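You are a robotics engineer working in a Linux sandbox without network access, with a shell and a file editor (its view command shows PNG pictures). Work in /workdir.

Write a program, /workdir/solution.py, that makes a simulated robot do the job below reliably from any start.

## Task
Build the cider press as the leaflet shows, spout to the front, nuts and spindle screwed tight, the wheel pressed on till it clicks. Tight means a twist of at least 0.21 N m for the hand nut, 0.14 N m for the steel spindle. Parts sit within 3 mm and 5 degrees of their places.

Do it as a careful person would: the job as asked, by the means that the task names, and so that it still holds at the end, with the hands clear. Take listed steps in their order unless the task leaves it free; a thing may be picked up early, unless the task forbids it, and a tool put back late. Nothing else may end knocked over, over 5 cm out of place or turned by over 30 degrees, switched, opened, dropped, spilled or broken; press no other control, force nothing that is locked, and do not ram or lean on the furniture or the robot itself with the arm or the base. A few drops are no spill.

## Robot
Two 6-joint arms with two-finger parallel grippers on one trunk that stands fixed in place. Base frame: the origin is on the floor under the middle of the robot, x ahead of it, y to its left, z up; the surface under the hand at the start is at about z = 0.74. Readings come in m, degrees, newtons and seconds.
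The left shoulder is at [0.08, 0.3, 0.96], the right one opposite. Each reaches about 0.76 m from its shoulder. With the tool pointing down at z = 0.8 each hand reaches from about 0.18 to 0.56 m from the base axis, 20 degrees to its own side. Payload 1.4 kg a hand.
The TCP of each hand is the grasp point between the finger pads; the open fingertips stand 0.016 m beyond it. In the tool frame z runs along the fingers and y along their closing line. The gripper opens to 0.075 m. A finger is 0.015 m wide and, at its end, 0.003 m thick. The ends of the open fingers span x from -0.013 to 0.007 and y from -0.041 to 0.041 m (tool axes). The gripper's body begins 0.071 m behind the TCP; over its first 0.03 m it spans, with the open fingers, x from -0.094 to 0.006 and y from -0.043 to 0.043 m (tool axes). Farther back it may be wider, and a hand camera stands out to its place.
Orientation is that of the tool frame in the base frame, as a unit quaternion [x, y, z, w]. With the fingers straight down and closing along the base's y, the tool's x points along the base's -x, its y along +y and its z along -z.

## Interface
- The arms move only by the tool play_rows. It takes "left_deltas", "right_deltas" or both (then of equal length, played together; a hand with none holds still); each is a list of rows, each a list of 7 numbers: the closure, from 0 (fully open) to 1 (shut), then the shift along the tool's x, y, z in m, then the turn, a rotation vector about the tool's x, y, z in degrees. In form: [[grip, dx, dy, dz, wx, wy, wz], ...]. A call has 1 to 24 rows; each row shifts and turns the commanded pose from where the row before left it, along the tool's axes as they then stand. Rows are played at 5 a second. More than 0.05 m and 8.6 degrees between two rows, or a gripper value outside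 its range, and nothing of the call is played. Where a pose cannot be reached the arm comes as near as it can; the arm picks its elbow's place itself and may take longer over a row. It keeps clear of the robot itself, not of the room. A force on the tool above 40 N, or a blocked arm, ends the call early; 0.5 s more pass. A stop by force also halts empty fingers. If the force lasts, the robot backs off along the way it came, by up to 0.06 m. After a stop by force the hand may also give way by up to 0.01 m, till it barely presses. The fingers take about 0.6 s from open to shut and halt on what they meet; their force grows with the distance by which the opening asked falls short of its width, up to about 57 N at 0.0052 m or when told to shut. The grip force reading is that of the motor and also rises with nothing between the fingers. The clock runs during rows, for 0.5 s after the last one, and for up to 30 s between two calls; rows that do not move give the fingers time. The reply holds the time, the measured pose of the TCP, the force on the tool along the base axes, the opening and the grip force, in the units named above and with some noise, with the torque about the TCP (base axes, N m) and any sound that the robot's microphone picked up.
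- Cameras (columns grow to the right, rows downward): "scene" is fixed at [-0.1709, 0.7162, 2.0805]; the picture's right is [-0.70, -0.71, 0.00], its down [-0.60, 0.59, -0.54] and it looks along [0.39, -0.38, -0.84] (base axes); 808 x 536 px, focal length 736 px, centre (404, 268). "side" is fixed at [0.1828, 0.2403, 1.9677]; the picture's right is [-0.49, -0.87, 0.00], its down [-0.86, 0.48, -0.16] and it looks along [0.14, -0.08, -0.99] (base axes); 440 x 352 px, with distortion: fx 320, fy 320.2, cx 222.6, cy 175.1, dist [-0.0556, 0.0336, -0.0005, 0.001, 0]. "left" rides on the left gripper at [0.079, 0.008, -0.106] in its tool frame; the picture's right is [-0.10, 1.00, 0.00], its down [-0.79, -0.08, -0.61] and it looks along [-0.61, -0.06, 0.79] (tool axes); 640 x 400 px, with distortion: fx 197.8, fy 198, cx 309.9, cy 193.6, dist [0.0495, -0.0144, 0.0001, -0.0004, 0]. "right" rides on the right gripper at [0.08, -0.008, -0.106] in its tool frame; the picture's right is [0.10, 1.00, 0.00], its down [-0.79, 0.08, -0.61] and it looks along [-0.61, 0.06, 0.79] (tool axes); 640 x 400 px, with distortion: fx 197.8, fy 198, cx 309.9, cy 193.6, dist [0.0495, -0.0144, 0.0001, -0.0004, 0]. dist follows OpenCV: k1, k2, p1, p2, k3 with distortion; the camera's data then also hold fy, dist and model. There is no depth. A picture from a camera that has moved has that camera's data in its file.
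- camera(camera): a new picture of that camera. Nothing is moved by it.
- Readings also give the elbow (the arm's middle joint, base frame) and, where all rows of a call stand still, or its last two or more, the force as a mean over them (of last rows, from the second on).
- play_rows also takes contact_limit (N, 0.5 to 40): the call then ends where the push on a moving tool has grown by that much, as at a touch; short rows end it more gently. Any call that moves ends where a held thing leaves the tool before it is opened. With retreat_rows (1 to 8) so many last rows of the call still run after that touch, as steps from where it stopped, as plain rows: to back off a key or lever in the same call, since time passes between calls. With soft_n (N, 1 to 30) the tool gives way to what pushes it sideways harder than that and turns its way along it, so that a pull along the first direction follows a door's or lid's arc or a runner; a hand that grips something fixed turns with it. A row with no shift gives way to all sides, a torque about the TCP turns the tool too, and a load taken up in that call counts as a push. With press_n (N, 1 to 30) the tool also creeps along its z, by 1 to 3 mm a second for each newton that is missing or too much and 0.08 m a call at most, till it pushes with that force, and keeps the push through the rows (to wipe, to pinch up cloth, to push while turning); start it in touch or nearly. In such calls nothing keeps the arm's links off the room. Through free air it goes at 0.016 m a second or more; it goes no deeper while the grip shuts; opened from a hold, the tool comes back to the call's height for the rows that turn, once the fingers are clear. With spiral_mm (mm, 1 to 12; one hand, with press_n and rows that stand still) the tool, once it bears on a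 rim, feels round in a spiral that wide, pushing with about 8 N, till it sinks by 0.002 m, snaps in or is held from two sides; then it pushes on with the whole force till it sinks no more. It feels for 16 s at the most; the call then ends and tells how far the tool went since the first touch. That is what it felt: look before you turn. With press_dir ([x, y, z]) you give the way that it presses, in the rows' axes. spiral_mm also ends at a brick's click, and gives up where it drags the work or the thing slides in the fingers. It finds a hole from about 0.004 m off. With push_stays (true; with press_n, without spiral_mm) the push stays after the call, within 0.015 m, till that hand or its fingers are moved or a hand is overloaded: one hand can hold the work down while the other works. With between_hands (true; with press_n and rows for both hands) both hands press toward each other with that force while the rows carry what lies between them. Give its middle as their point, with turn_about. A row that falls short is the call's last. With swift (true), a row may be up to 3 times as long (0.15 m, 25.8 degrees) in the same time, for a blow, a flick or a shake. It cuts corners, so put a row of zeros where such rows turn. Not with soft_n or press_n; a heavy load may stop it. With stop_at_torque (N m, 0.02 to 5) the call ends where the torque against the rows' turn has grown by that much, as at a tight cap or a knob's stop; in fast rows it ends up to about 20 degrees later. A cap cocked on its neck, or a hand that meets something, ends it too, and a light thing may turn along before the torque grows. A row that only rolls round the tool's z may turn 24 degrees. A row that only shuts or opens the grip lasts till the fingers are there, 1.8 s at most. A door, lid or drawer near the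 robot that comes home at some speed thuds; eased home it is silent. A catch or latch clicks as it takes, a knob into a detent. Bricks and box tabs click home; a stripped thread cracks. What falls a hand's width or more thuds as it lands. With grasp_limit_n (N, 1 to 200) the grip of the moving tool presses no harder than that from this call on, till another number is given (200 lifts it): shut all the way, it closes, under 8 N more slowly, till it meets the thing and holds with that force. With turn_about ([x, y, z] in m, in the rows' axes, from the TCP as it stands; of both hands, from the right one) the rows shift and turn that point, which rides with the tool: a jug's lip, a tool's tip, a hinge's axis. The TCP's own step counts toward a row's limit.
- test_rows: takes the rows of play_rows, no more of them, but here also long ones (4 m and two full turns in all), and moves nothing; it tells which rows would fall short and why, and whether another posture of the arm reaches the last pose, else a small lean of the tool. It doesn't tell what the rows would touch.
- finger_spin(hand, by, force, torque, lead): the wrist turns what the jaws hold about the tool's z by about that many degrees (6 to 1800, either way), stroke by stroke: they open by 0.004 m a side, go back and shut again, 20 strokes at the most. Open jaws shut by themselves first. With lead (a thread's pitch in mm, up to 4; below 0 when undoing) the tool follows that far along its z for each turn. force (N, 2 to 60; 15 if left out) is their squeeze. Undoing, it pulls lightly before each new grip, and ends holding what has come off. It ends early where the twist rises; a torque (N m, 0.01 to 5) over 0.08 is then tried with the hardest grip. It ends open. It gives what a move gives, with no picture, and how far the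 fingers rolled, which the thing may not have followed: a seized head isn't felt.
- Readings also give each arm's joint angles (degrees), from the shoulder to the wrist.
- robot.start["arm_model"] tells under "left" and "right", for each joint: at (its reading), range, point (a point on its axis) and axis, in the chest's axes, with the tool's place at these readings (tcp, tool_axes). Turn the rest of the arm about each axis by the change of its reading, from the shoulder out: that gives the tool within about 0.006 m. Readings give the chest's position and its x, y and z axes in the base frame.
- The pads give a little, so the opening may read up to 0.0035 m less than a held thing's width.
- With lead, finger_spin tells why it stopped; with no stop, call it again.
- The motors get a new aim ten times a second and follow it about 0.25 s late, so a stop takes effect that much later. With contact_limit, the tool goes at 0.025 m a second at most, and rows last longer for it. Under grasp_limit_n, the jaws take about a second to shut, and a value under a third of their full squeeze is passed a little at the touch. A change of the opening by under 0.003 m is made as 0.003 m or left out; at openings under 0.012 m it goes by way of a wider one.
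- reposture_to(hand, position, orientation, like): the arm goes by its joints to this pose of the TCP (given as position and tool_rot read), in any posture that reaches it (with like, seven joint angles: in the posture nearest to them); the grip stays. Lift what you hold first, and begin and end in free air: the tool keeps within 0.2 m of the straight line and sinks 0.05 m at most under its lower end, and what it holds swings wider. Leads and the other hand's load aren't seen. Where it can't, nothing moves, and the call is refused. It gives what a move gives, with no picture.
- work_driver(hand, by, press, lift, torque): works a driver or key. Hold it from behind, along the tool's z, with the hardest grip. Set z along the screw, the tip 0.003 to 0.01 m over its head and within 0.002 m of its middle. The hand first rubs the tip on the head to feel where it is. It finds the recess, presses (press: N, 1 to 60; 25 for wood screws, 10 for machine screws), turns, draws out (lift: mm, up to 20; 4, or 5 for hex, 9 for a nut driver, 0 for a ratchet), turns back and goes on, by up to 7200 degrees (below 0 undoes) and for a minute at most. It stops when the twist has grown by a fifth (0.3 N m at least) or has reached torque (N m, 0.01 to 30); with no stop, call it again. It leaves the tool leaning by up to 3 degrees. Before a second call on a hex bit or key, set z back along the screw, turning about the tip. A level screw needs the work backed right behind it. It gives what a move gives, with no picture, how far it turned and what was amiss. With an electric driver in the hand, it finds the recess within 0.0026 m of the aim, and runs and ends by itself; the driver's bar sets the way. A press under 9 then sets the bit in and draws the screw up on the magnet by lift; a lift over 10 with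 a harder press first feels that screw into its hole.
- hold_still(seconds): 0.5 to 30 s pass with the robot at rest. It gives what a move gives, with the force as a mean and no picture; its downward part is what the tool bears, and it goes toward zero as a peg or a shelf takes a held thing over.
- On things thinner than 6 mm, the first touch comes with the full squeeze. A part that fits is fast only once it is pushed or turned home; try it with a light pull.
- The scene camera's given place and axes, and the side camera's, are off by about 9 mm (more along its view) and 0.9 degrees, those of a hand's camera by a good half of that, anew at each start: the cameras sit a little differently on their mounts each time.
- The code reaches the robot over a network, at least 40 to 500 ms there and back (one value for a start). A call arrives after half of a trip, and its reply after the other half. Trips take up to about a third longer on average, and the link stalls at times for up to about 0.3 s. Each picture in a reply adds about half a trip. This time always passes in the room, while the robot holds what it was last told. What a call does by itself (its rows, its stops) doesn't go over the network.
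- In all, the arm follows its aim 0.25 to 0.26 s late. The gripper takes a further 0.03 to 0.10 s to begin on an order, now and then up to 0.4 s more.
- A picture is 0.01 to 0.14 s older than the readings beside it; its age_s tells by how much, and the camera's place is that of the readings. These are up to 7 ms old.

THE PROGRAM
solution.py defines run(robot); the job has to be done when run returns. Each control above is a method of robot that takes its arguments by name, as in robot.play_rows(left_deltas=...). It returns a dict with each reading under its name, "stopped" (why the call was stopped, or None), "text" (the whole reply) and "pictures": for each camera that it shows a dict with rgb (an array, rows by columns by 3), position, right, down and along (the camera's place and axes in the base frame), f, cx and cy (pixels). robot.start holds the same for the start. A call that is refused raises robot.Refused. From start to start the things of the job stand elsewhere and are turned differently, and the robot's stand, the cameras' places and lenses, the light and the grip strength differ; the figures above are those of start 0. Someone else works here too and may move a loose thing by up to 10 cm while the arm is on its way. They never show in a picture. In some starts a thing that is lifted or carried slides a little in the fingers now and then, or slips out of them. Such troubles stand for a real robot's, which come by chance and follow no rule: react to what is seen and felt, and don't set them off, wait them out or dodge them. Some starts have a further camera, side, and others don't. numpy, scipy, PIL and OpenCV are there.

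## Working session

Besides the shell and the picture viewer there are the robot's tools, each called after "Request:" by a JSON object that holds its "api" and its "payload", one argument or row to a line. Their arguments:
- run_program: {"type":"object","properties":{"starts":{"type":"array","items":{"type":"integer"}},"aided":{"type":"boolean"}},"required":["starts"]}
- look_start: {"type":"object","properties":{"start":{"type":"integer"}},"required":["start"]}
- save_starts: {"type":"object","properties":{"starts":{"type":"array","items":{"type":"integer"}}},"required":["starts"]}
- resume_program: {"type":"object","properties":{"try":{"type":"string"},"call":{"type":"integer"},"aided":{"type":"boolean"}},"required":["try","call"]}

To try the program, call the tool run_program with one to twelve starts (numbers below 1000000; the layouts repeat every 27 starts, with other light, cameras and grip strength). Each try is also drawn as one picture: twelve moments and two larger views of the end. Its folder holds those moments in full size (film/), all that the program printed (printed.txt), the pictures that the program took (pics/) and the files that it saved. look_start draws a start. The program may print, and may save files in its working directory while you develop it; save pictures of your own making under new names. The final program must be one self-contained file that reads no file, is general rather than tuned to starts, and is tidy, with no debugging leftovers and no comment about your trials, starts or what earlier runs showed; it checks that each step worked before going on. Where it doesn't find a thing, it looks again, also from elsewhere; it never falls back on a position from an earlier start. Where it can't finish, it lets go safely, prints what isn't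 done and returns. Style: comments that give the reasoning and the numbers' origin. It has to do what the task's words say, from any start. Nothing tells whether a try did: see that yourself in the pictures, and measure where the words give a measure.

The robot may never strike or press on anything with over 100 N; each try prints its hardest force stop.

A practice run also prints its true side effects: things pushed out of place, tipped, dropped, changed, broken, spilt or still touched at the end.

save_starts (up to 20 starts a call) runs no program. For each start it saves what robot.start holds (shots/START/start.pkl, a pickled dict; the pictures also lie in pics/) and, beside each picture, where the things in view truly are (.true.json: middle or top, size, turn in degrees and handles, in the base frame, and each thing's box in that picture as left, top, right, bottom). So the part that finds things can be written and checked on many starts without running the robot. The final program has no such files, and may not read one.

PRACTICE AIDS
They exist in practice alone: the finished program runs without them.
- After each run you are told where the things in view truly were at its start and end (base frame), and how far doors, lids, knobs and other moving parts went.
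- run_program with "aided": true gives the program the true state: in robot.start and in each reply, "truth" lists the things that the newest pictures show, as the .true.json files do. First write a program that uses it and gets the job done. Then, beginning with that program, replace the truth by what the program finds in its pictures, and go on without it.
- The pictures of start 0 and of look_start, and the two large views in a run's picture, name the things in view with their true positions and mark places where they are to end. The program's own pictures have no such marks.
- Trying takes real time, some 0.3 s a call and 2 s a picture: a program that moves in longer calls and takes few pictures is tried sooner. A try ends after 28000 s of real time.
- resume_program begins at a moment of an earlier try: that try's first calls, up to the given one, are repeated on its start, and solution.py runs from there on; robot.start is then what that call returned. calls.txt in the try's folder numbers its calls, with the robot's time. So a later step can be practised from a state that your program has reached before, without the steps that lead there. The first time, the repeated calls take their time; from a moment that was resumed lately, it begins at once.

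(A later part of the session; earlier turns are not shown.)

Request:
{"api": "run_program", "payload": {
  "starts": [332,334,336,338,339,340,345,346,348,349,350,361]
}}

```text
start 332: the program ran to its end; ended at 3475 s after 1983 calls; force stops 0; side effects: none; picture: runs/045_start332/film.png
truly, at the start (base frame, m): juice pan middle [0.54, 0.372, 0.752], turned -180.0 degrees; slotted ring middle [0.754, 0.351, 0.75], turned 145.0 degrees; oak stave middle [0.446, -0.195, 0.798], turned -77.0 degrees; oak stave middle [0.458, -0.248, 0.798], turned -77.0 degrees; oak stave middle [0.47, -0.301, 0.798], turned -77.0 degrees; oak stave middle [0.482, -0.353, 0.798], turned -77.0 degrees; oak stave middle [0.494, -0.184, 0.798], turned -77.0 degrees; oak stave middle [0.506, -0.237, 0.798], turned -77.0 degrees; oak stave middle [0.518, -0.29, 0.798], turned -77.0 degrees; oak stave middle [0.53, -0.342, 0.798], turned -77.0 degrees; top hoop middle [0.758, -0.214, 0.749], turned 2.0 degrees; wooden ram middle [0.666, -0.463, 0.798], turned -86.0 degrees; cross beam middle [0.44, 0.031, 0.751], turned 88.0 degrees; hand nut middle [0.464, 0.504, 0.749], turned -99.0 degrees; hand nut middle [0.463, 0.208, 0.749], turned -106.0 degrees; steel spindle middle [0.63, -0.29, 0.751], turned -104.0 degrees
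truly, at the end (base frame, m): juice pan middle [0.63, 0.051, 0.774], turned -91.0 degrees; slotted ring middle [0.646, 0.051, 0.776], turned 133.0 degrees; oak stave middle [0.648, 0.111, 0.82], turned -2.0 degrees; oak stave middle [0.605, 0.095, 0.82], turned 43.0 degrees; oak stave middle [0.688, 0.007, 0.82], turned 43.0 degrees; oak stave middle [0.706, 0.049, 0.82], turned 88.0 degrees; oak stave middle [0.645, -0.009, 0.82], turned -2.0 degrees; oak stave middle [0.602, 0.01, 0.82], turned -47.0 degrees; oak stave middle [0.586, 0.053, 0.82], turned -92.0 degrees; oak stave middle [0.69, 0.092, 0.82], turned -47.0 degrees; top hoop middle [0.645, 0.051, 0.867], turned 178.0 degrees; wooden ram middle [0.645, 0.05, 0.832], turned -22.0 degrees; cross beam middle [0.644, 0.049, 0.916], turned 90.0 degrees; hand nut middle [0.645, 0.172, 0.936], turned 156.0 degrees; hand nut middle [0.645, -0.072, 0.936], turned -173.0 degrees; steel spindle middle [0.644, 0.049, 0.93], turned 148.0 degrees
stave: the stave cannot be brought to its place as it is held. | !! call 817 heard None stopped stopped in row 7 (right hand): the held thing left the tool; the commanded pose | ram: the right arm was stopped: stopped in row 7 (right hand): the held thing left the tool; the commanded pos | spindle: the spindle cannot be brought to its place as it is held. | !! call 1978 heard snap  | BUILT | RESULT done 17 failures [(4, 'stave', 1), (11, 'ram', 1), (15, 'spindle', 1)] time 4166 wait 3615 robot 3475 c rss 251

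start 334: the program ran to its end; ended at 3961 s after 2088 calls; force stops 0; side effects: none; picture: runs/045_start334/film.png
truly, at the start (base frame, m): juice pan middle [0.536, 0.317, 0.752], turned -179.0 degrees; slotted ring middle [0.741, 0.289, 0.75], turned -98.0 degrees; oak stave middle [0.446, -0.243, 0.798], turned -87.0 degrees; oak stave middle [0.448, -0.297, 0.798], turned -87.0 degrees; oak stave middle [0.451, -0.351, 0.798], turned -87.0 degrees; oak stave middle [0.453, -0.405, 0.798], turned -87.0 degrees; oak stave middle [0.496, -0.241, 0.798], turned -87.0 degrees; oak stave middle [0.498, -0.295, 0.798], turned -87.0 degrees; oak stave middle [0.501, -0.349, 0.798], turned -87.0 degrees; oak stave middle [0.503, -0.403, 0.798], turned -87.0 degrees; top hoop middle [0.706, -0.29, 0.749], turned 170.0 degrees; wooden ram middle [0.714, -0.463, 0.798], turned -140.0 degrees; cross beam middle [0.471, -0.055, 0.751], turned 78.0 degrees; hand nut middle [0.483, 0.479, 0.749], turned -115.0 degrees; hand nut middle [0.465, 0.132, 0.749], turned 132.0 degrees; steel spindle middle [0.484, -0.571, 0.751], turned 22.0 degrees
truly, at the end (base frame, m): juice pan middle [0.629, 0.0, 0.774], turned -90.0 degrees; slotted ring middle [0.645, 0.0, 0.776], turned -134.0 degrees; oak stave middle [0.644, 0.06, 0.82], turned 1.0 degrees; oak stave middle [0.601, 0.041, 0.82], turned 46.0 degrees; oak stave middle [0.688, -0.041, 0.82], turned 46.0 degrees; oak stave middle [0.646, -0.06, 0.82], turned 1.0 degrees; oak stave middle [0.603, -0.044, 0.82], turned -44.0 degrees; oak stave middle [0.585, -0.001, 0.82], turned -89.0 degrees; oak stave middle [0.686, 0.043, 0.82], turned -43.0 degrees; oak stave middle [0.705, 0.001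, 0.82], turned -89.0 degrees; top hoop middle [0.645, -0.001, 0.867], turned -133.0 degrees; wooden ram middle [0.644, 0.0, 0.832], turned -93.0 degrees; cross beam middle [0.645, -0.001, 0.916], turned 90.0 degrees; hand nut middle [0.645, 0.122, 0.936], turned -163.0 degrees; hand nut middle [0.645, -0.122, 0.936], turned 57.0 degrees; steel spindle middle [0.645, -0.001, 0.93], turned -149.0 degrees
!! call 501 heard None stopped stopped in row 7 (right hand): the held thing left the tool; the commanded pose | stave: the right arm was stopped: stopped in row 7 (right hand): the held thing left the tool; the commanded p | !! call 525 heard None stopped stopped in row 6 (right hand): the held thing left the tool; the commanded pose | stave: the right arm was stopped: stopped in row 6 (right hand): the held thing left the tool; the commanded p | stave: the fingers closed to 0 mm on the pan. | !! call 2081 heard snap stopped stopped in row 13 (right hand): the arm was blocked; the commanded pose is now | BUILT | RESULT done 17 failures [(8, 'stave', 2), (9, 'stave', 1)] time 4684 wait 4130 robot 3961 calls 2088 rss 252

start 336: the program ran to its end; ended at 3382 s after 1852 calls; force stops 0; side effects: none; picture: runs/045_start336/film.png
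truly, at the start (base frame, m): juice pan middle [0.49, 0.422, 0.752], turned -180.0 degrees; slotted ring middle [0.696, 0.368, 0.75], turned -92.0 degrees; oak stave middle [0.457, -0.107, 0.798], turned -90.0 degrees; oak stave middle [0.458, -0.161, 0.798], turned -90.0 degrees; oak stave middle [0.458, -0.215, 0.798], turned -90.0 degrees; oak stave middle [0.458, -0.269, 0.798], turned -90.0 degrees; oak stave middle [0.507, -0.107, 0.798], turned -90.0 degrees; oak stave middle [0.508, -0.161, 0.798], turned -90.0 degrees; oak stave middle [0.508, -0.215, 0.798], turned -90.0 degrees; oak stave middle [0.508, -0.269, 0.798], turned -90.0 degrees; top hoop middle [0.78, -0.117, 0.749], turned -141.0 degrees; wooden ram middle [0.618, -0.385, 0.798], turned -72.0 degrees; cross beam middle [0.412, 0.086, 0.751], turned -99.0 degrees; hand nut middle [0.469, 0.577, 0.749], turned -58.0 degrees; hand nut middle [0.438, 0.265, 0.749], turned -71.0 degrees; steel spindle middle [0.402, -0.355, 0.751], turned 123.0 degrees
truly, at the end (base frame, m): juice pan middle [0.579, 0.099, 0.774], turned -90.0 degrees; slotted ring middle [0.594, 0.1, 0.776], turned -135.0 degrees; oak stave middle [0.637, 0.142, 0.82], turned -45.0 degrees; oak stave middle [0.654, 0.1, 0.82], turned -90.0 degrees; oak stave middle [0.552, 0.142, 0.82], turned -135.0 degrees; oak stave middle [0.534, 0.099, 0.82], turned -90.0 degrees; oak stave middle [0.636, 0.057, 0.82], turned -135.0 degrees; oak stave middle [0.594, 0.16, 0.82], turned 0.0 degrees; oak stave middle [0.594, 0.04, 0.82], turned -180.0 degrees; oak stave middle [0.552, 0.057, 0.82], turned -45.0 degrees; top hoop middle [0.595, 0.1, 0.867], turned -180.0 degrees; wooden ram middle [0.596, 0.099, 0.832], turned -13.0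 degrees; cross beam middle [0.594, 0.101, 0.916], turned 90.0 degrees; hand nut middle [0.595, 0.222, 0.936], turned -159.0 degrees; hand nut middle [0.595, -0.022, 0.936], turned -74.0 degrees; steel spindle middle [0.594, 0.101, 0.93], turned -177.0 degrees
stave: the stave cannot be brought to its place as it is held. | !! call 1847 heard snap  | BUILT | RESULT done 17 failures [(3, 'stave', 1)] time 4266 wait 3675 robot 3382 calls 1852 rss 250

start 338: the program ran to its end; ended at 3475 s after 1915 calls; force stops 0; side effects: none; picture: runs/045_start338/film.png
truly, at the start (base frame, m): juice pan middle [0.54, 0.372, 0.752], turned -180.0 degrees; slotted ring middle [0.743, 0.349, 0.75], turned 12.0 degrees; oak stave middle [0.47, -0.184, 0.798], turned -90.0 degrees; oak stave middle [0.47, -0.238, 0.798], turned -90.0 degrees; oak stave middle [0.47, -0.292, 0.798], turned -90.0 degrees; oak stave middle [0.47, -0.346, 0.798], turned -90.0 degrees; oak stave middle [0.52, -0.184, 0.798], turned -90.0 degrees; oak stave middle [0.52, -0.238, 0.798], turned -90.0 degrees; oak stave middle [0.52, -0.292, 0.798], turned -90.0 degrees; oak stave middle [0.52, -0.346, 0.798], turned -90.0 degrees; top hoop middle [0.652, -0.23, 0.749], turned 88.0 degrees; wooden ram middle [0.69, -0.424, 0.798], turned -15.0 degrees; cross beam middle [0.473, 0.007, 0.751], turned 71.0 degrees; hand nut middle [0.472, 0.511, 0.749], turned -80.0 degrees; hand nut middle [0.502, 0.208, 0.749], turned -117.0 degrees; steel spindle middle [0.416, -0.359, 0.751], turned -51.0 degrees
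truly, at the end (base frame, m): juice pan middle [0.629, 0.05, 0.774], turned -89.0 degrees; slotted ring middle [0.645, 0.051, 0.776], turned 1.0 degrees; oak stave middle [0.688, 0.009, 0.82], turned -134.0 degrees; oak stave middle [0.644, 0.11, 0.82], turned 1.0 degrees; oak stave middle [0.602, 0.093, 0.82], turned -134.0 degrees; oak stave middle [0.646, -0.01, 0.82], turned 1.0 degrees; oak stave middle [0.705, 0.052, 0.82], turned -89.0 degrees; oak stave middle [0.687, 0.093, 0.82], turned -44.0 degrees; oak stave middle [0.603, 0.007, 0.82], turned -44.0 degrees; oak stave middle [0.585, 0.05, 0.82], turned -89.0 degrees; top hoop middle [0.645, 0.05, 0.867], turned 46.0 degrees; wooden ram middle [0.644, 0.05, 0.832], turned 30.0 degrees; cross beam middle [0.645, 0.051, 0.916], turned 90.0 degrees; hand nut middle [0.645, 0.172, 0.936], turned -163.0 degrees; hand nut middle [0.645, -0.072, 0.936], turned -168.0 degrees; steel spindle middle [0.645, 0.051, 0.93], turned -146.0 degrees
wheel: the wheel is not where it was. | !! call 1881 heard None stopped stopped in row 13 (right hand): the arm was blocked; the commanded pose is now | wheel: the wheel did not click. | !! call 1910 heard snap  | BUILT | RESULT done 17 failures [(16, 'wheel', 2)] time 4173 wait 3611 robot 3475 calls 1915 rss 251

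start 339: the program ran to its end; ended at 5596 s after 2864 calls; force stops 0; side effects: none; picture: runs/045_start339/film.png
truly, at the start (base frame, m): juice pan middle [0.39, 0.372, 0.752], turned -180.0 degrees; slotted ring middle [0.581, 0.374, 0.75], turned 8.0 degrees; oak stave middle [0.344, -0.194, 0.798], turned -95.0 degrees; oak stave middle [0.339, -0.247, 0.798], turned -95.0 degrees; oak stave middle [0.335, -0.301, 0.798], turned -95.0 degrees; oak stave middle [0.33, -0.355, 0.798], turned -95.0 degrees; oak stave middle [0.393, -0.198, 0.798], turned -95.0 degrees; oak stave middle [0.389, -0.252, 0.798], turned -95.0 degrees; oak stave middle [0.384, -0.305, 0.798], turned -95.0 degrees; oak stave middle [0.38, -0.359, 0.798], turned -95.0 degrees; top hoop middle [0.662, -0.195, 0.749], turned 47.0 degrees; wooden ram middle [0.6, -0.383, 0.798], turned -74.0 degrees; cross beam middle [0.335, 0.023, 0.751], turned -94.0 degrees; hand nut middle [0.32, 0.481, 0.749], turned -113.0 degrees; hand nut middle [0.338, 0.207, 0.749], turned -106.0 degrees; steel spindle middle [0.438, -0.104, 0.766], turned -41.0 degrees
truly, at the end (base frame, m): juice pan middle [0.477, 0.049, 0.774], turned -90.0 degrees; slotted ring middle [0.493, 0.048, 0.776], turned -2.0 degrees; oak stave middle [0.537, 0.089, 0.82], turned -47.0 degrees; oak stave middle [0.553, 0.047, 0.82], turned -91.0 degrees; oak stave middle [0.449, 0.007, 0.82], turned -47.0 degrees; oak stave middle [0.488, 0.051, 0.785], turned 89.0 degrees; oak stave middle [0.495, 0.109, 0.82], turned -2.0 degrees; oak stave middle [0.533, 0.005, 0.82], turned -137.0 degrees; oak stave middle [0.491, -0.011, 0.82], turned 179.0 degrees; oak stave middle [0.451, 0.092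, 0.82], turned 43.0 degrees; top hoop middle [0.492, 0.05, 0.867], turned 89.0 degrees; wooden ram middle [0.48, -0.284, 0.798], turned -148.0 degrees; cross beam middle [0.495, 0.049, 0.916], turned 90.0 degrees; hand nut middle [0.495, 0.172, 0.936], turned 162.0 degrees; hand nut middle [0.495, -0.072, 0.936], turned -139.0 degrees; steel spindle middle [0.495, 0.049, 0.93], turned 1.0 degrees
hoop: the stave was not found. | hoop: the hoop did not go into its seat. | ram: the ram did not go into its seat. | SKIP to the beam from 11 [(10, 2), (11, 8)] | !! call 2859 heard snap  | LATE BUILT | RESULT done 16 failures [(10, 'hoop', 2)] time 7184 wait 6421 robot 5596 calls 2864 rss 250

start 340: the program ran to its end; ended at 3434 s after 1755 calls; force stops 0; side effects: none; picture: runs/045_start340/film.png
truly, at the start (base frame, m): juice pan middle [0.49, 0.372, 0.752], turned -180.0 degrees; slotted ring middle [0.696, 0.303, 0.75], turned 71.0 degrees; oak stave middle [0.42, -0.184, 0.798], turned -90.0 degrees; oak stave middle [0.42, -0.238, 0.798], turned -90.0 degrees; oak stave middle [0.42, -0.292, 0.798], turned -90.0 degrees; oak stave middle [0.42, -0.346, 0.798], turned -90.0 degrees; oak stave middle [0.47, -0.184, 0.798], turned -90.0 degrees; oak stave middle [0.47, -0.238, 0.798], turned -90.0 degrees; oak stave middle [0.47, -0.292, 0.798], turned -90.0 degrees; oak stave middle [0.47, -0.346, 0.798], turned -90.0 degrees; top hoop middle [0.693, -0.226, 0.749], turned -69.0 degrees; wooden ram middle [0.661, -0.457, 0.798], turned -40.0 degrees; cross beam middle [0.415, -0.004, 0.751], turned -71.0 degrees; hand nut middle [0.409, 0.478, 0.749], turned -80.0 degrees; hand nut middle [0.44, 0.195, 0.749], turned -67.0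 degrees; steel spindle middle [0.349, -0.388, 0.746], turned -146.0 degrees
truly, at the end (base frame, m): juice pan middle [0.578, 0.05, 0.774], turned -89.0 degrees; slotted ring middle [0.594, 0.051, 0.776], turned 44.0 degrees; oak stave middle [0.637, 0.007, 0.82], turned -136.0 degrees; oak stave middle [0.596, 0.11, 0.82], turned -1.0 degrees; oak stave middle [0.552, 0.009, 0.82], turned -46.0 degrees; oak stave middle [0.553, 0.093, 0.82], turned 44.0 degrees; oak stave middle [0.655, 0.05, 0.82], turned -91.0 degrees; oak stave middle [0.535, 0.052, 0.82], turned -91.0 degrees; oak stave middle [0.594, -0.01, 0.82], turned 179.0 degrees; oak stave middle [0.638, 0.092, 0.82], turned -46.0 degrees; top hoop middle [0.596, 0.051, 0.867], turned -46.0 degrees; wooden ram middle [0.595, 0.051, 0.832], turned 3.0 degrees; cross beam middle [0.595, 0.05, 0.916], turned -90.0 degrees; hand nut middle [0.595, 0.172, 0.936], turned -113.0 degrees; hand nut middle [0.595, -0.072, 0.936], turned -111.0 degrees; steel spindle middle [0.595, 0.05, 0.93], turned -151.0 degrees
pan: the pan is not where it was. | !! call 1750 heard snap  | BUILT | RESULT done 17 failures [(0, 'pan', 1)] time 4160 wait 3607 robot 3434 calls 1755 rss 248

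start 345: the program ran to its end; ended at 3447 s after 1744 calls; force stops 0; side effects: none; picture: runs/045_start345/film.png
truly, at the start (base frame, m): juice pan middle [0.49, 0.422, 0.752], turned -180.0 degrees; slotted ring middle [0.689, 0.402, 0.75], turned -171.0 degrees; oak stave middle [0.403, -0.117, 0.798], turned -84.0 degrees; oak stave middle [0.409, -0.17, 0.798], turned -84.0 degrees; oak stave middle [0.414, -0.224, 0.798], turned -84.0 degrees; oak stave middle [0.419, -0.278, 0.798], turned -84.0 degrees; oak stave middle [0.453, -0.112, 0.798], turned -84.0 degrees; oak stave middle [0.458, -0.166, 0.798], turned -84.0 degrees; oak stave middle [0.464, -0.219, 0.798], turned -84.0 degrees; oak stave middle [0.469, -0.273, 0.798], turned -84.0 degrees; top hoop middle [0.617, -0.152, 0.749], turned 138.0 degrees; wooden ram middle [0.637, -0.377, 0.798], turned -80.0 degrees; cross beam middle [0.434, 0.077, 0.751], turned -85.0 degrees; hand nut middle [0.419, 0.537, 0.749], turned -116.0 degrees; hand nut middle [0.397, 0.261, 0.749], turned -66.0 degrees; steel spindle middle [0.538, -0.476, 0.751], turned -170.0 degrees
truly, at the end (base frame, m): juice pan middle [0.578, 0.1, 0.774], turned -91.0 degrees; slotted ring middle [0.595, 0.1, 0.776], turned 179.0 degrees; oak stave middle [0.656, 0.099, 0.82], turned -91.0 degrees; oak stave middle [0.639, 0.141, 0.82], turned -46.0 degrees; oak stave middle [0.536, 0.101, 0.82], turned -91.0 degrees; oak stave middle [0.552, 0.058, 0.82], turned -46.0 degrees; oak stave middle [0.637, 0.057, 0.82], turned -136.0 degrees; oak stave middle [0.597, 0.16, 0.82], turned -1.0 degrees; oak stave middle [0.554, 0.144, 0.82], turned 44.0 degrees; oak stave middle [0.595, 0.04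, 0.82], turned -1.0 degrees; top hoop middle [0.595, 0.101, 0.867], turned 89.0 degrees; wooden ram middle [0.594, 0.102, 0.832], turned -20.0 degrees; cross beam middle [0.595, 0.101, 0.916], turned 90.0 degrees; hand nut middle [0.595, 0.222, 0.936], turned 158.0 degrees; hand nut middle [0.595, -0.022, 0.936], turned -168.0 degrees; steel spindle middle [0.595, 0.101, 0.93], turned -179.0 degrees
ring: the fingers closed to 0 mm on the ring. | !! call 1739 heard snap  | BUILT | RESULT done 17 failures [(1, 'ring', 1)] time 4113 wait 3571 robot 3447 calls 1744 rss 268

start 346: the program ran to its end; ended at 3371 s after 1727 calls; force stops 0; side effects: none; picture: runs/045_start346/film.png
truly, at the start (base frame, m): juice pan middle [0.49, 0.422, 0.752], turned -180.0 degrees; slotted ring middle [0.674, 0.325, 0.75], turned 89.0 degrees; oak stave middle [0.424, -0.106, 0.798], turned -98.0 degrees; oak stave middle [0.417, -0.16, 0.798], turned -98.0 degrees; oak stave middle [0.409, -0.213, 0.798], turned -98.0 degrees; oak stave middle [0.402, -0.267, 0.798], turned -98.0 degrees; oak stave middle [0.473, -0.113, 0.798], turned -98.0 degrees; oak stave middle [0.466, -0.166, 0.798], turned -98.0 degrees; oak stave middle [0.459, -0.22, 0.798], turned -98.0 degrees; oak stave middle [0.452, -0.273, 0.798], turned -98.0 degrees; top hoop middle [0.73, -0.143, 0.749], turned 145.0 degrees; wooden ram middle [0.735, -0.439, 0.798], turned -57.0 degrees; cross beam middle [0.418, 0.088, 0.751], turned -84.0 degrees; hand nut middle [0.397, 0.521, 0.749], turned -81.0 degrees; hand nut middle [0.414, 0.267, 0.749], turned -86.0 degrees; steel spindle middle [0.411, -0.426, 0.751], turned -105.0 degrees
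truly, at the end (base frame, m): juice pan middle [0.579, 0.1, 0.774], turned -90.0 degrees; slotted ring middle [0.594, 0.099, 0.776], turned 90.0 degrees; oak stave middle [0.637, 0.142, 0.82], turned -45.0 degrees; oak stave middle [0.552, 0.057, 0.82], turned -45.0 degrees; oak stave middle [0.654, 0.099, 0.82], turned -90.0 degrees; oak stave middle [0.552, 0.142, 0.82], turned -135.0 degrees; oak stave middle [0.595, 0.16, 0.82], turned 0.0 degrees; oak stave middle [0.637, 0.057, 0.82], turned -135.0 degrees; oak stave middle [0.534, 0.1, 0.82], turned -90.0 degrees; oak stave middle [0.593, 0.04, 0.82], turned 180.0 degrees; top hoop middle [0.595, 0.1, 0.867], turned -45.0 degrees; wooden ram middle [0.596, 0.099, 0.832], turned -12.0 degrees; cross beam middle [0.594, 0.101, 0.916], turned 90.0 degrees; hand nut middle [0.595, 0.222, 0.936], turned 164.0 degrees; hand nut middle [0.595, -0.022, 0.936], turned -83.0 degrees; steel spindle middle [0.594, 0.101, 0.93], turned -180.0 degrees
!! call 1722 heard snap  | BUILT | RESULT done 17 failures [] time 3965 wait 3401 robot 3371 calls 1727 rss 251

start 348: the program ran to its end; ended at 4036 s after 1905 calls; force stops 0; side effects: none; picture: runs/045_start348/film.png
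truly, at the start (base frame, m): juice pan middle [0.39, 0.472, 0.752], turned -180.0 degrees; slotted ring middle [0.594, 0.45, 0.75], turned -25.0 degrees; oak stave middle [0.291, -0.081, 0.798], turned -85.0 degrees; oak stave middle [0.296, -0.135, 0.798], turned -85.0 degrees; oak stave middle [0.301, -0.188, 0.798], turned -85.0 degrees; oak stave middle [0.306, -0.242, 0.798], turned -85.0 degrees; oak stave middle [0.341, -0.076, 0.798], turned -85.0 degrees; oak stave middle [0.346, -0.13, 0.798], turned -85.0 degrees; oak stave middle [0.351, -0.184, 0.798], turned -85.0 degrees; oak stave middle [0.356, -0.237, 0.798], turned -85.0 degrees; top hoop middle [0.68, -0.038, 0.749], turned 17.0 degrees; wooden ram middle [0.668, -0.332, 0.798], turned -66.0 degrees; cross beam middle [0.318, 0.122, 0.751], turned -96.0 degrees; hand nut middle [0.412, 0.628, 0.749], turned -102.0 degrees; hand nut middle [0.318, 0.328, 0.749], turned -75.0 degrees; steel spindle middle [0.448, -0.093, 0.751], turned 99.0 degrees
truly, at the end (base frame, m): juice pan middle [0.478, 0.15, 0.774], turned -90.0 degrees; slotted ring middle [0.495, 0.15, 0.776], turned -45.0 degrees; oak stave middle [0.291, -0.081, 0.798], turned -84.0 degrees; oak stave middle [0.496, 0.21, 0.82], turned 0.0 degrees; oak stave middle [0.538, 0.107, 0.82], turned 45.0 degrees; oak stave middle [0.453, 0.192, 0.82], turned 45.0 degrees; oak stave middle [0.342, -0.067, 0.801], turned -84.0 degrees; oak stave middle [0.538, 0.192, 0.82], turned -45.0 degrees; oak stave middle [0.555, 0.149, 0.82], turned -90.0 degrees; oak stave middle [0.357, -0.237, 0.798], turned -84.0 degrees; top hoop middle [0.68, -0.038, 0.749], turned 17.0 degrees; wooden ram middle [0.668, -0.332, 0.798], turned -66.0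 degrees; cross beam middle [0.495, 0.151, 0.916], turned 90.0 degrees; hand nut middle [0.495, 0.028, 0.936], turned 150.0 degrees; hand nut middle [0.495, 0.272, 0.936], turned -47.0 degrees; steel spindle middle [0.495, 0.151, 0.93], turned -76.0 degrees
stave: the stave is not where it was. | stave: the cup was not found. | stave: the stave was not found. | stave: the cup was not found. | stave: the stave is not where it was. | ... | !! call 1900 heard snap  | LATE BUILT | RESULT done 12 failures [(2, 'stave', 1), (5, 'stave', 3), (10, 'spindle', 1)] time 4403 wait 3725 robot 4036  rss 263

start 349: the program ran to its end; ended at 3884 s after 1804 calls; force stops 0; side effects: none; picture: runs/045_start349/film.png
truly, at the start (base frame, m): juice pan middle [0.49, 0.522, 0.752], turned -180.0 degrees; slotted ring middle [0.717, 0.46, 0.75], turned 156.0 degrees; oak stave middle [0.44, -0.031, 0.798], turned -97.0 degrees; oak stave middle [0.433, -0.084, 0.798], turned -97.0 degrees; oak stave middle [0.427, -0.138, 0.798], turned -97.0 degrees; oak stave middle [0.42, -0.192, 0.798], turned -97.0 degrees; oak stave middle [0.489, -0.037, 0.798], turned -97.0 degrees; oak stave middle [0.483, -0.09, 0.798], turned -97.0 degrees; oak stave middle [0.476, -0.144, 0.798], turned -97.0 degrees; oak stave middle [0.47, -0.198, 0.798], turned -97.0 degrees; top hoop middle [0.684, -0.099, 0.749], turned 36.0 degrees; wooden ram middle [0.671, -0.286, 0.798], turned 116.0 degrees; cross beam middle [0.398, 0.18, 0.751], turned -94.0 degrees; hand nut middle [0.425, 0.658, 0.749], turned -82.0 degrees; hand nut middle [0.404, 0.364, 0.749], turned -89.0 degrees; steel spindle middle [0.433, -0.342, 0.753], turned 75.0 degrees
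truly, at the end (base frame, m): juice pan middle [0.579, 0.2, 0.774], turned -89.0 degrees; slotted ring middle [0.595, 0.2, 0.776], turned 135.0 degrees; oak stave middle [0.595, 0.26, 0.82], turned 0.0 degrees; oak stave middle [0.637, 0.243, 0.82], turned -45.0 degrees; oak stave middle [0.595, 0.14, 0.82], turned 0.0 degrees; oak stave middle [0.655, 0.2, 0.82], turned -90.0 degrees; oak stave middle [0.552, 0.158, 0.82], turned -45.0 degrees; oak stave middle [0.534, 0.2, 0.82], turned -90.0 degrees; oak stave middle [0.637, 0.158, 0.82], turned -135.0 degrees; oak stave middle [0.553, 0.243, 0.82], turned 45.0 degrees; top hoop middle [0.595, 0.199, 0.867], turned 135.0 degrees; wooden ram middle [0.595, 0.2, 0.832], turned -172.0 degrees; cross beam middle [0.594, 0.201, 0.916], turned 90.0 degrees; hand nut middle [0.595, 0.078, 0.936], turned -158.0 degrees; hand nut middle [0.595, 0.322, 0.936], turned -96.0 degrees; steel spindle middle [0.594, 0.201, 0.93], turned -133.0 degrees
!! call 730 heard None stopped stopped in row 14 (right hand): the arm was blocked; the commanded pose is now  | beam: the right arm was stopped: stopped in row 14 (right hand): the arm was blocked; the commanded pose is no | !! call 735 heard None stopped stopped in row 11 (right hand): the arm was blocked; the commanded pose is now  | beam: the right arm was stopped: stopped in row 11 (right hand): the arm was blocked; the commanded pose is no | !! call 740 heard None stopped stopped in row 11 (right hand): the arm was blocked; the commanded pose is now  | beam: the right arm was stopped: stopped in row 11 (right hand): the arm was blocked; the commanded pose is no | !! call 1799 heard snap  | BUILT | RESULT done 17 failures [(12, 'beam', 3)] time 4387 wait 3849 robot 3884 calls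 1804 rss 248

start 350: the program ran to its end; ended at 1175 s after 627 calls; force stops 0; side effects: none; picture: runs/045_start350/film.png
truly, at the start (base frame, m): juice pan middle [0.39, 0.422, 0.752], turned -180.0 degrees; slotted ring middle [0.608, 0.471, 0.75], turned -96.0 degrees; oak stave middle [0.315, -0.107, 0.798], turned -92.0 degrees; oak stave middle [0.313, -0.16, 0.798], turned -92.0 degrees; oak stave middle [0.311, -0.214, 0.798], turned -92.0 degrees; oak stave middle [0.309, -0.268, 0.798], turned -92.0 degrees; oak stave middle [0.365, -0.108, 0.798], turned -92.0 degrees; oak stave middle [0.363, -0.162, 0.798], turned -92.0 degrees; oak stave middle [0.361, -0.216, 0.798], turned -92.0 degrees; oak stave middle [0.359, -0.27, 0.798], turned -92.0 degrees; top hoop middle [0.581, -0.175, 0.749], turned 160.0 degrees; wooden ram middle [0.555, -0.411, 0.798], turned -36.0 degrees; cross beam middle [0.328, 0.098, 0.751], turned 86.0 degrees; hand nut middle [0.38, 0.572, 0.749], turned -68.0 degrees; hand nut middle [0.291, 0.269, 0.749], turned -88.0 degrees; steel spindle middle [0.276, -0.369, 0.751], turned -57.0 degrees
truly, at the end (base frame, m): juice pan middle [0.479, 0.1, 0.774], turned -90.0 degrees; slotted ring middle [0.496, 0.099, 0.776], turned -135.0 degrees; oak stave middle [0.496, 0.159, 0.82], turned 0.0 degrees; oak stave middle [0.539, 0.142, 0.82], turned -45.0 degrees; oak stave middle [0.454, 0.142, 0.82], turned 45.0 degrees; oak stave middle [0.436, 0.099, 0.82], turned -90.0 degrees; oak stave middle [0.556, 0.1, 0.82], turned -90.0 degrees; oak stave middle [0.454, 0.057, 0.82], turned -45.0 degrees; oak stave middle [0.539, 0.057, 0.82], turned -135.0 degrees; oak stave middle [0.497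, 0.039, 0.82], turned -180.0 degrees; top hoop middle [0.496, 0.099, 0.867], turned -179.0 degrees; wooden ram middle [0.496, 0.099, 0.832], turned 29.0 degrees; cross beam middle [0.494, 0.099, 0.916], turned 90.0 degrees; hand nut middle [0.38, 0.572, 0.749], turned -68.0 degrees; hand nut middle [0.291, 0.269, 0.749], turned -88.0 degrees; steel spindle middle [0.276, -0.369, 0.751], turned -57.0 degrees
nut: the nut is out of reach. | RESULT done 13 failures [(13, 'nut', 9)] time 1667 wait 1102 robot 1175 calls 627 rss 250

start 361: the program ran to its end; ended at 3649 s after 2065 calls; force stops 0; side effects: none; picture: runs/045_start361/film.png
truly, at the start (base frame, m): juice pan middle [0.536, 0.317, 0.752], turned -179.0 degrees; slotted ring middle [0.741, 0.289, 0.75], turned -98.0 degrees; oak stave middle [0.446, -0.243, 0.798], turned -87.0 degrees; oak stave middle [0.448, -0.297, 0.798], turned -87.0 degrees; oak stave middle [0.451, -0.351, 0.798], turned -87.0 degrees; oak stave middle [0.453, -0.405, 0.798], turned -87.0 degrees; oak stave middle [0.496, -0.241, 0.798], turned -87.0 degrees; oak stave middle [0.498, -0.295, 0.798], turned -87.0 degrees; oak stave middle [0.501, -0.349, 0.798], turned -87.0 degrees; oak stave middle [0.503, -0.403, 0.798], turned -87.0 degrees; top hoop middle [0.706, -0.29, 0.749], turned 170.0 degrees; wooden ram middle [0.714, -0.463, 0.798], turned -140.0 degrees; cross beam middle [0.471, -0.055, 0.751], turned 78.0 degrees; hand nut middle [0.483, 0.479, 0.749], turned -115.0 degrees; hand nut middle [0.465, 0.132, 0.749], turned 132.0 degrees; steel spindle middle [0.484, -0.571, 0.751], turned 22.0 degrees
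truly, at the end (base frame, m): juice pan middle [0.629, 0.0, 0.774], turned -90.0 degrees; slotted ring middle [0.644, 0.0, 0.776], turned -133.0 degrees; oak stave middle [0.642, 0.06, 0.82], turned 2.0 degrees; oak stave middle [0.601, 0.041, 0.82], turned 47.0 degrees; oak stave middle [0.688, -0.041, 0.82], turned 47.0 degrees; oak stave middle [0.646, -0.06, 0.82], turned 2.0 degrees; oak stave middle [0.705, 0.002, 0.82], turned -88.0 degrees; oak stave middle [0.585, -0.002, 0.82], turned -88.0 degrees; oak stave middle [0.604, -0.044, 0.82], turned -43.0 degrees; oak stave middle [0.686, 0.044, 0.82], turned -43.0 degrees; top hoop middle [0.645, -0.001, 0.867], turned -133.0 degrees; wooden ram middle [0.644, 0.0, 0.832], turned -82.0 degrees; cross beam middle [0.645, 0.0, 0.916], turned 90.0 degrees; hand nut middle [0.645, 0.122, 0.936], turned -163.0 degrees; hand nut middle [0.645, -0.122, 0.936], turned 59.0 degrees; steel spindle middle [0.645, 0.0, 0.93], turned -149.0 degrees
!! call 398 heard None stopped stopped in row 7 (right hand): the held thing left the tool; the commanded pose | stave: the right arm was stopped: stopped in row 7 (right hand): the held thing left the tool; the commanded p | !! call 706 heard thud stopped stopped in row 9 (right hand): the held thing left the tool; the commanded pose | ram: the right arm was stopped: stopped in row 9 (right hand): the held thing left the tool; the commanded pos | !! call 2060 heard snap  | BUILT | RESULT done 17 failures [(5, 'stave', 1), (11, 'ram', 1)] time 4322 wait 3766 robot 3649 calls 2065 rss 247
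```

```bash
cd /workdir/runs
echo 350; grep -n "nut\|survey" 045_start350/log.txt | grep -v "^.*#" | cut -c1-330 | head -20; tail -32 045_start350/log.txt | cut -c1-200; echo 348; grep -n "While\|++ done\|find\|take\|snap" 045_start348/log.txt | cut -c1-170 | head -70
```

```text
350
28:    nut 0.93 72  F [-0.1 -0.4 -0.5] w75.1   
29:    nut 0.78 72  F [-0.1 -0.4 -0.5] w75.1   
95:survey base[511 112] rack[ 358 -180] beam[344 107] hoop[ 603 -162] ring[615 486] ram[ 581 -399] wheel[493 644] cup[ 386 -377] nut[303 277] nut[303 277] pan[399 432] spindle?[ 302 -360]
96:== snap survey call 72 t 115.2
400:-- fit 13 nut call 618 t 1152.1
401:    direct nut inf 618  F [-0.1 -0.5 -0.1] w45.9   
402:While fitting the nut: the nut is out of reach.
404:-- fit 13 nut call 621 t 1158.7
405:    direct nut inf 621  F [ 1.   0.8 -0.2] w45.9   
406:While fitting the nut: the nut is out of reach.
408:-- fit 13 nut call 624 t 1164.8
409:    direct nut inf 624  F [ 0.8 -0.4  0.4] w45.9   
410:While fitting the nut: the nut is out of reach.
428:sol.NoWay: the nut is out of reach
429:RESULT done 13 failures [(13, 'nut', 9)] time 1667 wait 1102 robot 1175 calls 627
++ done 12 beam fails 0 at [-0.5 0.0 165.4 | -0.1 0.0 90.1] truth None
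== snap s12 call 618 t 1152.1
-- fit 13 nut call 618 t 1152.1
    direct nut inf 618  F [-0.1 -0.5 -0.1] w45.9   
While fitting the nut: the nut is out of reach.
== snap t0618 call 618 t 1152.1
-- fit 13 nut call 621 t 1158.7
    direct nut inf 621  F [ 1.   0.8 -0.2] w45.9   
While fitting the nut: the nut is out of reach.
== snap t0621 call 621 t 1158.7
-- fit 13 nut call 624 t 1164.8
    direct nut inf 624  F [ 0.8 -0.4  0.4] w45.9   
While fitting the nut: the nut is out of reach.
Traceback (most recent call last):
  File "/workdir/dev/full.py", line 38, in go_on
    try: b.build();print('BUILT')
         ~~~~~~~^^
  File "/workdir/dev/sol.py", line 2752, in build
    self.fit(seat := self.next_seat())
    ~~~~~~~~^^^^^^^^^^^^^^^^^^^^^^^^^^
  File "/workdir/dev/full.py", line 11, in fit
    _fit(b,seat)
    ~~~~^^^^^^^^
  File "/workdir/dev/sol.py", line 2695, in fit
    thing = self.fetch([each for each in loose if each.holder or seat.has(each)][:1] or loose, seat)
  File "/workdir/dev/sol.py", line 2504, in fetch
    do()
    ~~^^
  File "/workdir/dev/sol.py", line 2402, in draw_near
    raise NoWay(f"the {thing.kind.name} is out of reach")
sol.NoWay: the nut is out of reach
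RESULT done 13 failures [(13, 'nut', 9)] time 1667 wait 1102 robot 1175 calls 627
348
117:== snap survey call 98 t 191.8
120:    take pan left grip 20 tilt 9 at [0.38 0.47 0.75] None
140:++ done 0 pan fails 0 at [-0.6 0.3 22.0 | -0.1 0.1 -0.0] truth None
141:== snap s00 call 134 t 289.4
144:    take ring left grip 0 tilt 3 at [0.58 0.46 0.75] None
161:++ done 1 ring fails 0 at [-0.3 -0.6 25.9 | -0.0 -0.0 0.1] truth None
162:== snap s01 call 166 t 350.3
165:    take stave left grip 0 tilt 42 at [ 0.35 -0.18  0.8 ] None
168:While fitting the stave: the stave is not where it was.
169:== snap t0171 call 171 t 390.1
175:    take stave left grip 0 tilt 42 at [ 0.35 -0.18  0.8 ] None
191:++ done 2 stave fails 1 at [59.8 -0.4 29.8 | 0.3 -0.9 89.9] truth None
192:== snap s02 call 225 t 512.7
195:    take stave left grip 0 tilt 36 at [ 0.3  -0.19  0.8 ] None
210:++ done 3 stave fails 0 at [42.3 -43.2 29.9 | 0.0 0.2 45.1] truth None
211:== snap s03 call 250 t 574.0
214:    take stave left grip 0 tilt 25 at [ 0.29 -0.13  0.8 ] None
241:++ done 4 stave fails 0 at [-0.6 59.5 29.8 | 1.6 0.1 -179.8] truth None
242:== snap s04 call 296 t 681.7
246:    find cup 0.19 [ 0.34 -0.07  0.77] tilt 0 False 308  F [0.8 1.  0.5] w24.1 m35/40  
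247:    find cup 0.19 [ 0.34 -0.07  0.77] tilt 0 False 308  F [0.8 1.  0.5] w24.1 m35/40  
250:    find cup 0.22 [ 0.34 -0.07  0.77] tilt 0 False 314  F [ 0.5 -0.1 -0.8] w24.1 m21/46  
251:    find cup 0.19 [ 0.34 -0.07  0.77] tilt 0 False 314  F [ 0.5 -0.1 -0.8] w24.1 m21/46  
262:    find cup 0.20 [ 0.33 -0.07  0.76] tilt 0 False 348  F [ 0.8 -0.4 -0.1] w75.1 m0/0  
263:    find cup 0.00 [ 0.33 -0.07  0.76] tilt 0 False 348  F [ 0.8 -0.4 -0.1] w75.1 m0/0  
264:While fitting the stave: the cup was not found.
265:== snap t0348 call 348 t 789.1
270:    find stave 0.03 [ 0.36 -0.29  0.8 ] tilt 90 False 367  F [-0.1 -1.1  0.1] w75.1 m26/23  
271:    find stave 0.03 [ 0.36 -0.29  0.8 ] tilt 90 False 367  F [-0.1 -1.1  0.1] w75.1 m26/23  
272:    find stave 0.00 [ 0.36 -0.29  0.8 ] tilt 94 False 367  F [-0.1 -1.1  0.1] w75.1 m26/23  
273:    find stave 0.00 [ 0.36 -0.29  0.8 ] tilt 90 False 367  F [-0.1 -1.1  0.1] w75.1 m26/23  
284:    find stave 0.27 [ 0.36 -0.29  0.8 ] tilt 98 False 400  F [0.1 0.4 0. ] w75.1 m11/45  
285:    find stave 0.00 [ 0.36 -0.29  0.8 ] tilt 90 False 400  F [0.1 0.4 0. ] w75.1 m11/45  
286:While fitting the stave: the stave was not found.
287:== snap t0400 call 400 t 895.0
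291:    find cup 0.21 [ 0.34 -0.07  0.77] tilt 0 False 414  F [-0.1  0.1 -0.5] w75.1 m10/29  
292:    find cup 0.10 [ 0.34 -0.07  0.77] tilt 0 False 414  F [-0.1  0.1 -0.5] w75.1 m10/29  
295:    find cup 0.21 [ 0.34 -0.07  0.77] tilt 0 False 420  F [ 0.  -0.7  0.3] w75.1 m28/35  
296:    find cup 0.00 [ 0.34 -0.07  0.77] tilt 0 False 420  F [ 0.  -0.7  0.3] w75.1 m28/35  
307:    find cup 0.21 [ 0.34 -0.07  0.77] tilt 0 False 455  F [-0.5  0.1 -0.4] w75.1 m20/30  
308:    find cup 0.17 [ 0.34 -0.07  0.77] tilt 0 False 455  F [-0.5  0.1 -0.4] w75.1 m20/30  
309:While fitting the stave: the cup was not found.
310:== snap t0455 call 455 t 1003.8
313:    take stave left grip 0 tilt 27 at [ 0.34 -0.13  0.8 ] None
328:++ done 5 stave fails 3 at [42.0 41.8 29.6 | -1.6 0.4 135.4] truth None
329:== snap s05 call 492 t 1087.2
332:    take stave left grip 0 tilt 42 at [ 0.3  -0.24  0.8 ] None
346:++ done 6 stave fails 0 at [-42.6 41.9 29.8 | -1.2 -0.4 -134.7] truth None
347:== snap s06 call 517 t 1141.9
350:    take stave left grip 0 tilt 52 at [ 0.31 -0.29  0.8 ] None
352:While fitting the stave: the stave is not where it was.
353:== snap t0521 call 521 t 1154.8
359:    find stave 0.03 [ 0.31 -0.29  0.8 ] tilt 90 False 545  F [0.5 0.4 0.3] w24.1 m28/46  
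360:    find stave 0.00 [ 0.31 -0.29  0.8 ] tilt 95 False 545  F [0.5 0.4 0.3] w24.1 m28/46  
361:    find stave 0.01 [ 0.31 -0.29  0.8 ] tilt 90 False 547  F [0.5 0.4 0.3] w24.1 m28/46  
362:    find stave 0.01 [ 0.31 -0.29  0.8 ] tilt 90 False 547  F [0.5 0.4 0.3] w24.1 m28/46  
372:    find stave 0.36 [ 0.31 -0.3   0.8 ] tilt 96 False 577  F [ 0.1 -0.9 -0.7] w75.1 m6/47  
373:    find stave 0.32 [ 0.31 -0.3   0.8 ] tilt 90 False 577  F [ 0.1 -0.9 -0.7] w75.1 m6/47  
374:While fitting the stave: the stave was not found.
375:== snap t0577 call 577 t 1270.5
379:    find stave 0.03 [ 0.36 -0.29  0.8 ] tilt 90 False 593  F [-0.8 -0.5 -0.2] w75.1 m0/46  
380:    find stave 0.00 [ 0.36 -0.29  0.8 ] tilt 94 False 593  F [-0.8 -0.5 -0.2] w75.1 m0/46  
382:    find stave 0.00 [ 0.36 -0.29  0.8 ] tilt 91 False 598  F [-0.6 -0.4  0.1] w75.1 m22/18  
383:    find stave 0.00 [ 0.36 -0.29  0.8 ] tilt 87 False 598  F [-0.6 -0.4  0.1] w75.1 m22/18  
394:    find stave 0.31 [ 0.36 -0.29  0.81] tilt 100 False 630  F [ 0.5 -1.2 -0.3] w75.1 m68/63  
395:    find stave 0.00 [ 0.36 -0.29  0.81] tilt 92 False 630  F [ 0.5 -1.2 -0.3] w75.1 m68/63  
396:While fitting the stave: the stave was not found.
397:== snap t0630 call 630 t 1376.2
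402:    find stave 0.00 [ 0.31 -0.29  0.78] tilt 91 False 647  F [-0.2  0.  -0.4] w75.1 m25/48  
403:    find stave 0.00 [ 0.31 -0.29  0.78] tilt 91 False 647  F [-0.2  0.  -0.4] w75.1 m25/48  
```

```bash
cd /workdir/runs; echo 339; grep -n "While\|++ done\|find\|take\|snap t\|drift\|drag" 045_start339/log.txt | cut -c1-170 | head -75
```

```text
339
97:    take pan left grip 20 tilt 9 at [0.39 0.39 0.75] None
114:++ done 0 pan fails 0 at [-0.5 -0.8 21.7 | -0.0 0.1 0.1] truth None
118:    take ring left grip 0 tilt 6 at [0.58 0.39 0.75] None
135:++ done 1 ring fails 0 at [0.3 -0.9 25.8 | 0.0 -0.1 -0.0] truth None
139:    take stave left grip 0 tilt 36 at [ 0.35 -0.18  0.8 ] None
155:++ done 2 stave fails 0 at [42.6 41.3 29.6 | 0.6 -0.5 133.9] truth None
159:    take stave left grip 0 tilt 51 at [ 0.35 -0.23  0.8 ] None
173:++ done 3 stave fails 0 at [60.2 -0.9 29.5 | -1.7 1.5 90.2] truth None
177:    take stave left grip 0 tilt 48 at [ 0.4  -0.18  0.8 ] None
194:++ done 4 stave fails 0 at [0.7 59.5 30.2 | -1.1 0.0 -179.7] truth None
198:    take stave left grip 0 tilt 60 at [ 0.34 -0.29  0.8 ] None
215:++ done 5 stave fails 0 at [-43.9 -42.5 29.8 | 0.1 0.2 -46.1] truth None
219:    take stave right grip 0 tilt 33 at [ 0.4  -0.24  0.8 ] None
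234:++ done 6 stave fails 0 at [40.9 -43.9 30.0 | 0.0 0.1 43.4] truth None
238:    take stave right grip 0 tilt 31 at [ 0.39 -0.34  0.8 ] None
253:++ done 7 stave fails 0 at [-42.6 42.3 30.1 | 1.8 0.7 -134.7] truth None
257:    take stave right grip 0 tilt 27 at [ 0.34 -0.34  0.8 ] None
334:++ done 8 stave fails 0 at [-60.5 1.2 30.1 | -0.4 1.7 -89.0] truth None
338:    take stave right grip 0 tilt 27 at [ 0.39 -0.29  0.8 ] None
354:    drift pan [-0.12 -0.7   0.  ] 547  F [ 0.8 -0.6  0.5] w75.0 m86/154  
355:++ done 9 stave fails 0 at [-2.2 -60.9 30.0 | 0.3 0.1 -2.0] truth None
362:    find stave 0.00 [0.44 0.07 0.82] tilt 90 False 563  F [ 0.5 -1.2  0.5] w75.0 m71/76  
363:    find stave 0.00 [0.44 0.07 0.82] tilt 89 False 563  F [ 0.5 -1.2  0.5] w75.0 m71/76  
366:    find stave 0.00 [0.44 0.07 0.83] tilt 99 False 571  F [-0.4 -0.1 -0.3] w75.0 m98/67  
367:    find stave 0.00 [0.44 0.07 0.83] tilt 90 False 571  F [-0.4 -0.1 -0.3] w75.0 m98/67  
379:    find stave 0.48 [0.73 0.3  0.75] tilt 107 False 609  F [0.9 0.2 1.1] w75.0 m34/143  
380:    find stave 0.37 [0.73 0.3  0.75] tilt 95 False 609  F [0.9 0.2 1.1] w75.0 m34/143  
381:While fitting the hoop: the stave was not found.
382:== snap t0609 call 609 t 1199.2
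385:    take hoop right grip 0 tilt 33 at [ 0.67 -0.18  0.75] None
449:While fitting the hoop: the hoop did not go into its seat.
450:== snap t0744 call 744 t 1460.0
454:    take hoop right grip 0 tilt 33 at [0.49 0.07 0.91] None
458:    take hoop right grip 0 tilt 27 at [ 0.53 -0.24  0.75] None
482:++ done 10 hoop fails 2 at [0.3 0.1 117.9 | -0.0 0.0 -1.7] truth None
486:    take ram right grip 0 tilt 45 at [ 0.61 -0.37  0.8 ] None
565:While fitting the ram: the ram did not go into its seat.
566:== snap t0949 call 949 t 1806.0
570:    take ram right grip 0 tilt 60 at [0.5  0.07 0.96] None
574:    take ram right grip 0 tilt 51 at [ 0.53 -0.19  0.8 ] None
645:While fitting the ram: the ram did not go into its seat.
646:== snap t1082 call 1082 t 2060.9
650:    take ram right grip 0 tilt 77 at [0.49 0.06 0.97] None
654:    take ram right grip 0 tilt 42 at [ 0.52 -0.17  0.8 ] None
727:While fitting the ram: the ram did not go into its seat.
728:== snap t1217 call 1217 t 2337.9
732:    take ram right grip 0 tilt 54 at [0.5  0.06 0.97] None
736:    take ram right grip 0 tilt 48 at [ 0.53 -0.32  0.8 ] None
805:While fitting the ram: the ram did not go into its seat.
806:== snap t1347 call 1347 t 2581.6
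810:    take ram right grip 0 tilt 72 at [0.49 0.06 0.96] None
814:    take ram right grip 0 tilt 54 at [ 0.53 -0.39  0.8 ] None
890:While fitting the ram: the ram did not go into its seat.
891:== snap t1489 call 1489 t 2858.2
895:    take ram right grip 0 tilt 78 at [0.5  0.07 0.97] None
899:    take ram right grip 0 tilt 57 at [ 0.51 -0.17  0.8 ] None
970:While fitting the ram: the ram did not go into its seat.
971:== snap t1610 call 1610 t 3091.6
975:    take ram right grip 0 tilt 72 at [0.5  0.07 0.96] None
979:    take ram right grip 0 tilt 42 at [ 0.52 -0.2   0.8 ] None
1047:While fitting the ram: the ram did not go into its seat.
1048:== snap t1741 call 1741 t 3366.7
1052:    take ram right grip 0 tilt 51 at [0.5  0.07 0.96] None
1056:    take ram right grip 0 tilt 39 at [ 0.52 -0.24  0.8 ] None
1135:While fitting the ram: the ram did not go into its seat.
1157:    take beam left grip 0 tilt 21 at [0.34 0.04 0.75] None
1180:++ done 11 beam fails 0 at [1.1 -1.0 165.6 | 0.1 0.1 89.9] truth None
1184:    take nut right grip 0 tilt 36 at [0.34 0.22 0.75] None
1308:++ done 12 nut fails 0 at [1.2 -121.5 187.3 | 0.4 -0.5 -28.7] truth None
1312:    take nut left grip 0 tilt 24 at [0.32 0.49 0.75] None
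1443:++ done 13 nut fails 0 at [0.5 122.0 187.3 | -0.3 -0.0 -87.1] truth None
1449:    take spindle right grip 4 tilt 143 at [ 0.44 -0.09  0.77] None
1455:    take spindle left grip 0 tilt 66 at [0.41 0.1  1.03] None
1539:++ done 14 spindle fails 0 at [0.5 -0.9 152.1 | -1.5 -0.9 -176.6] truth None
1543:    take wheel left grip 0 tilt 36 at [0.41 0.57 0.75] None
```

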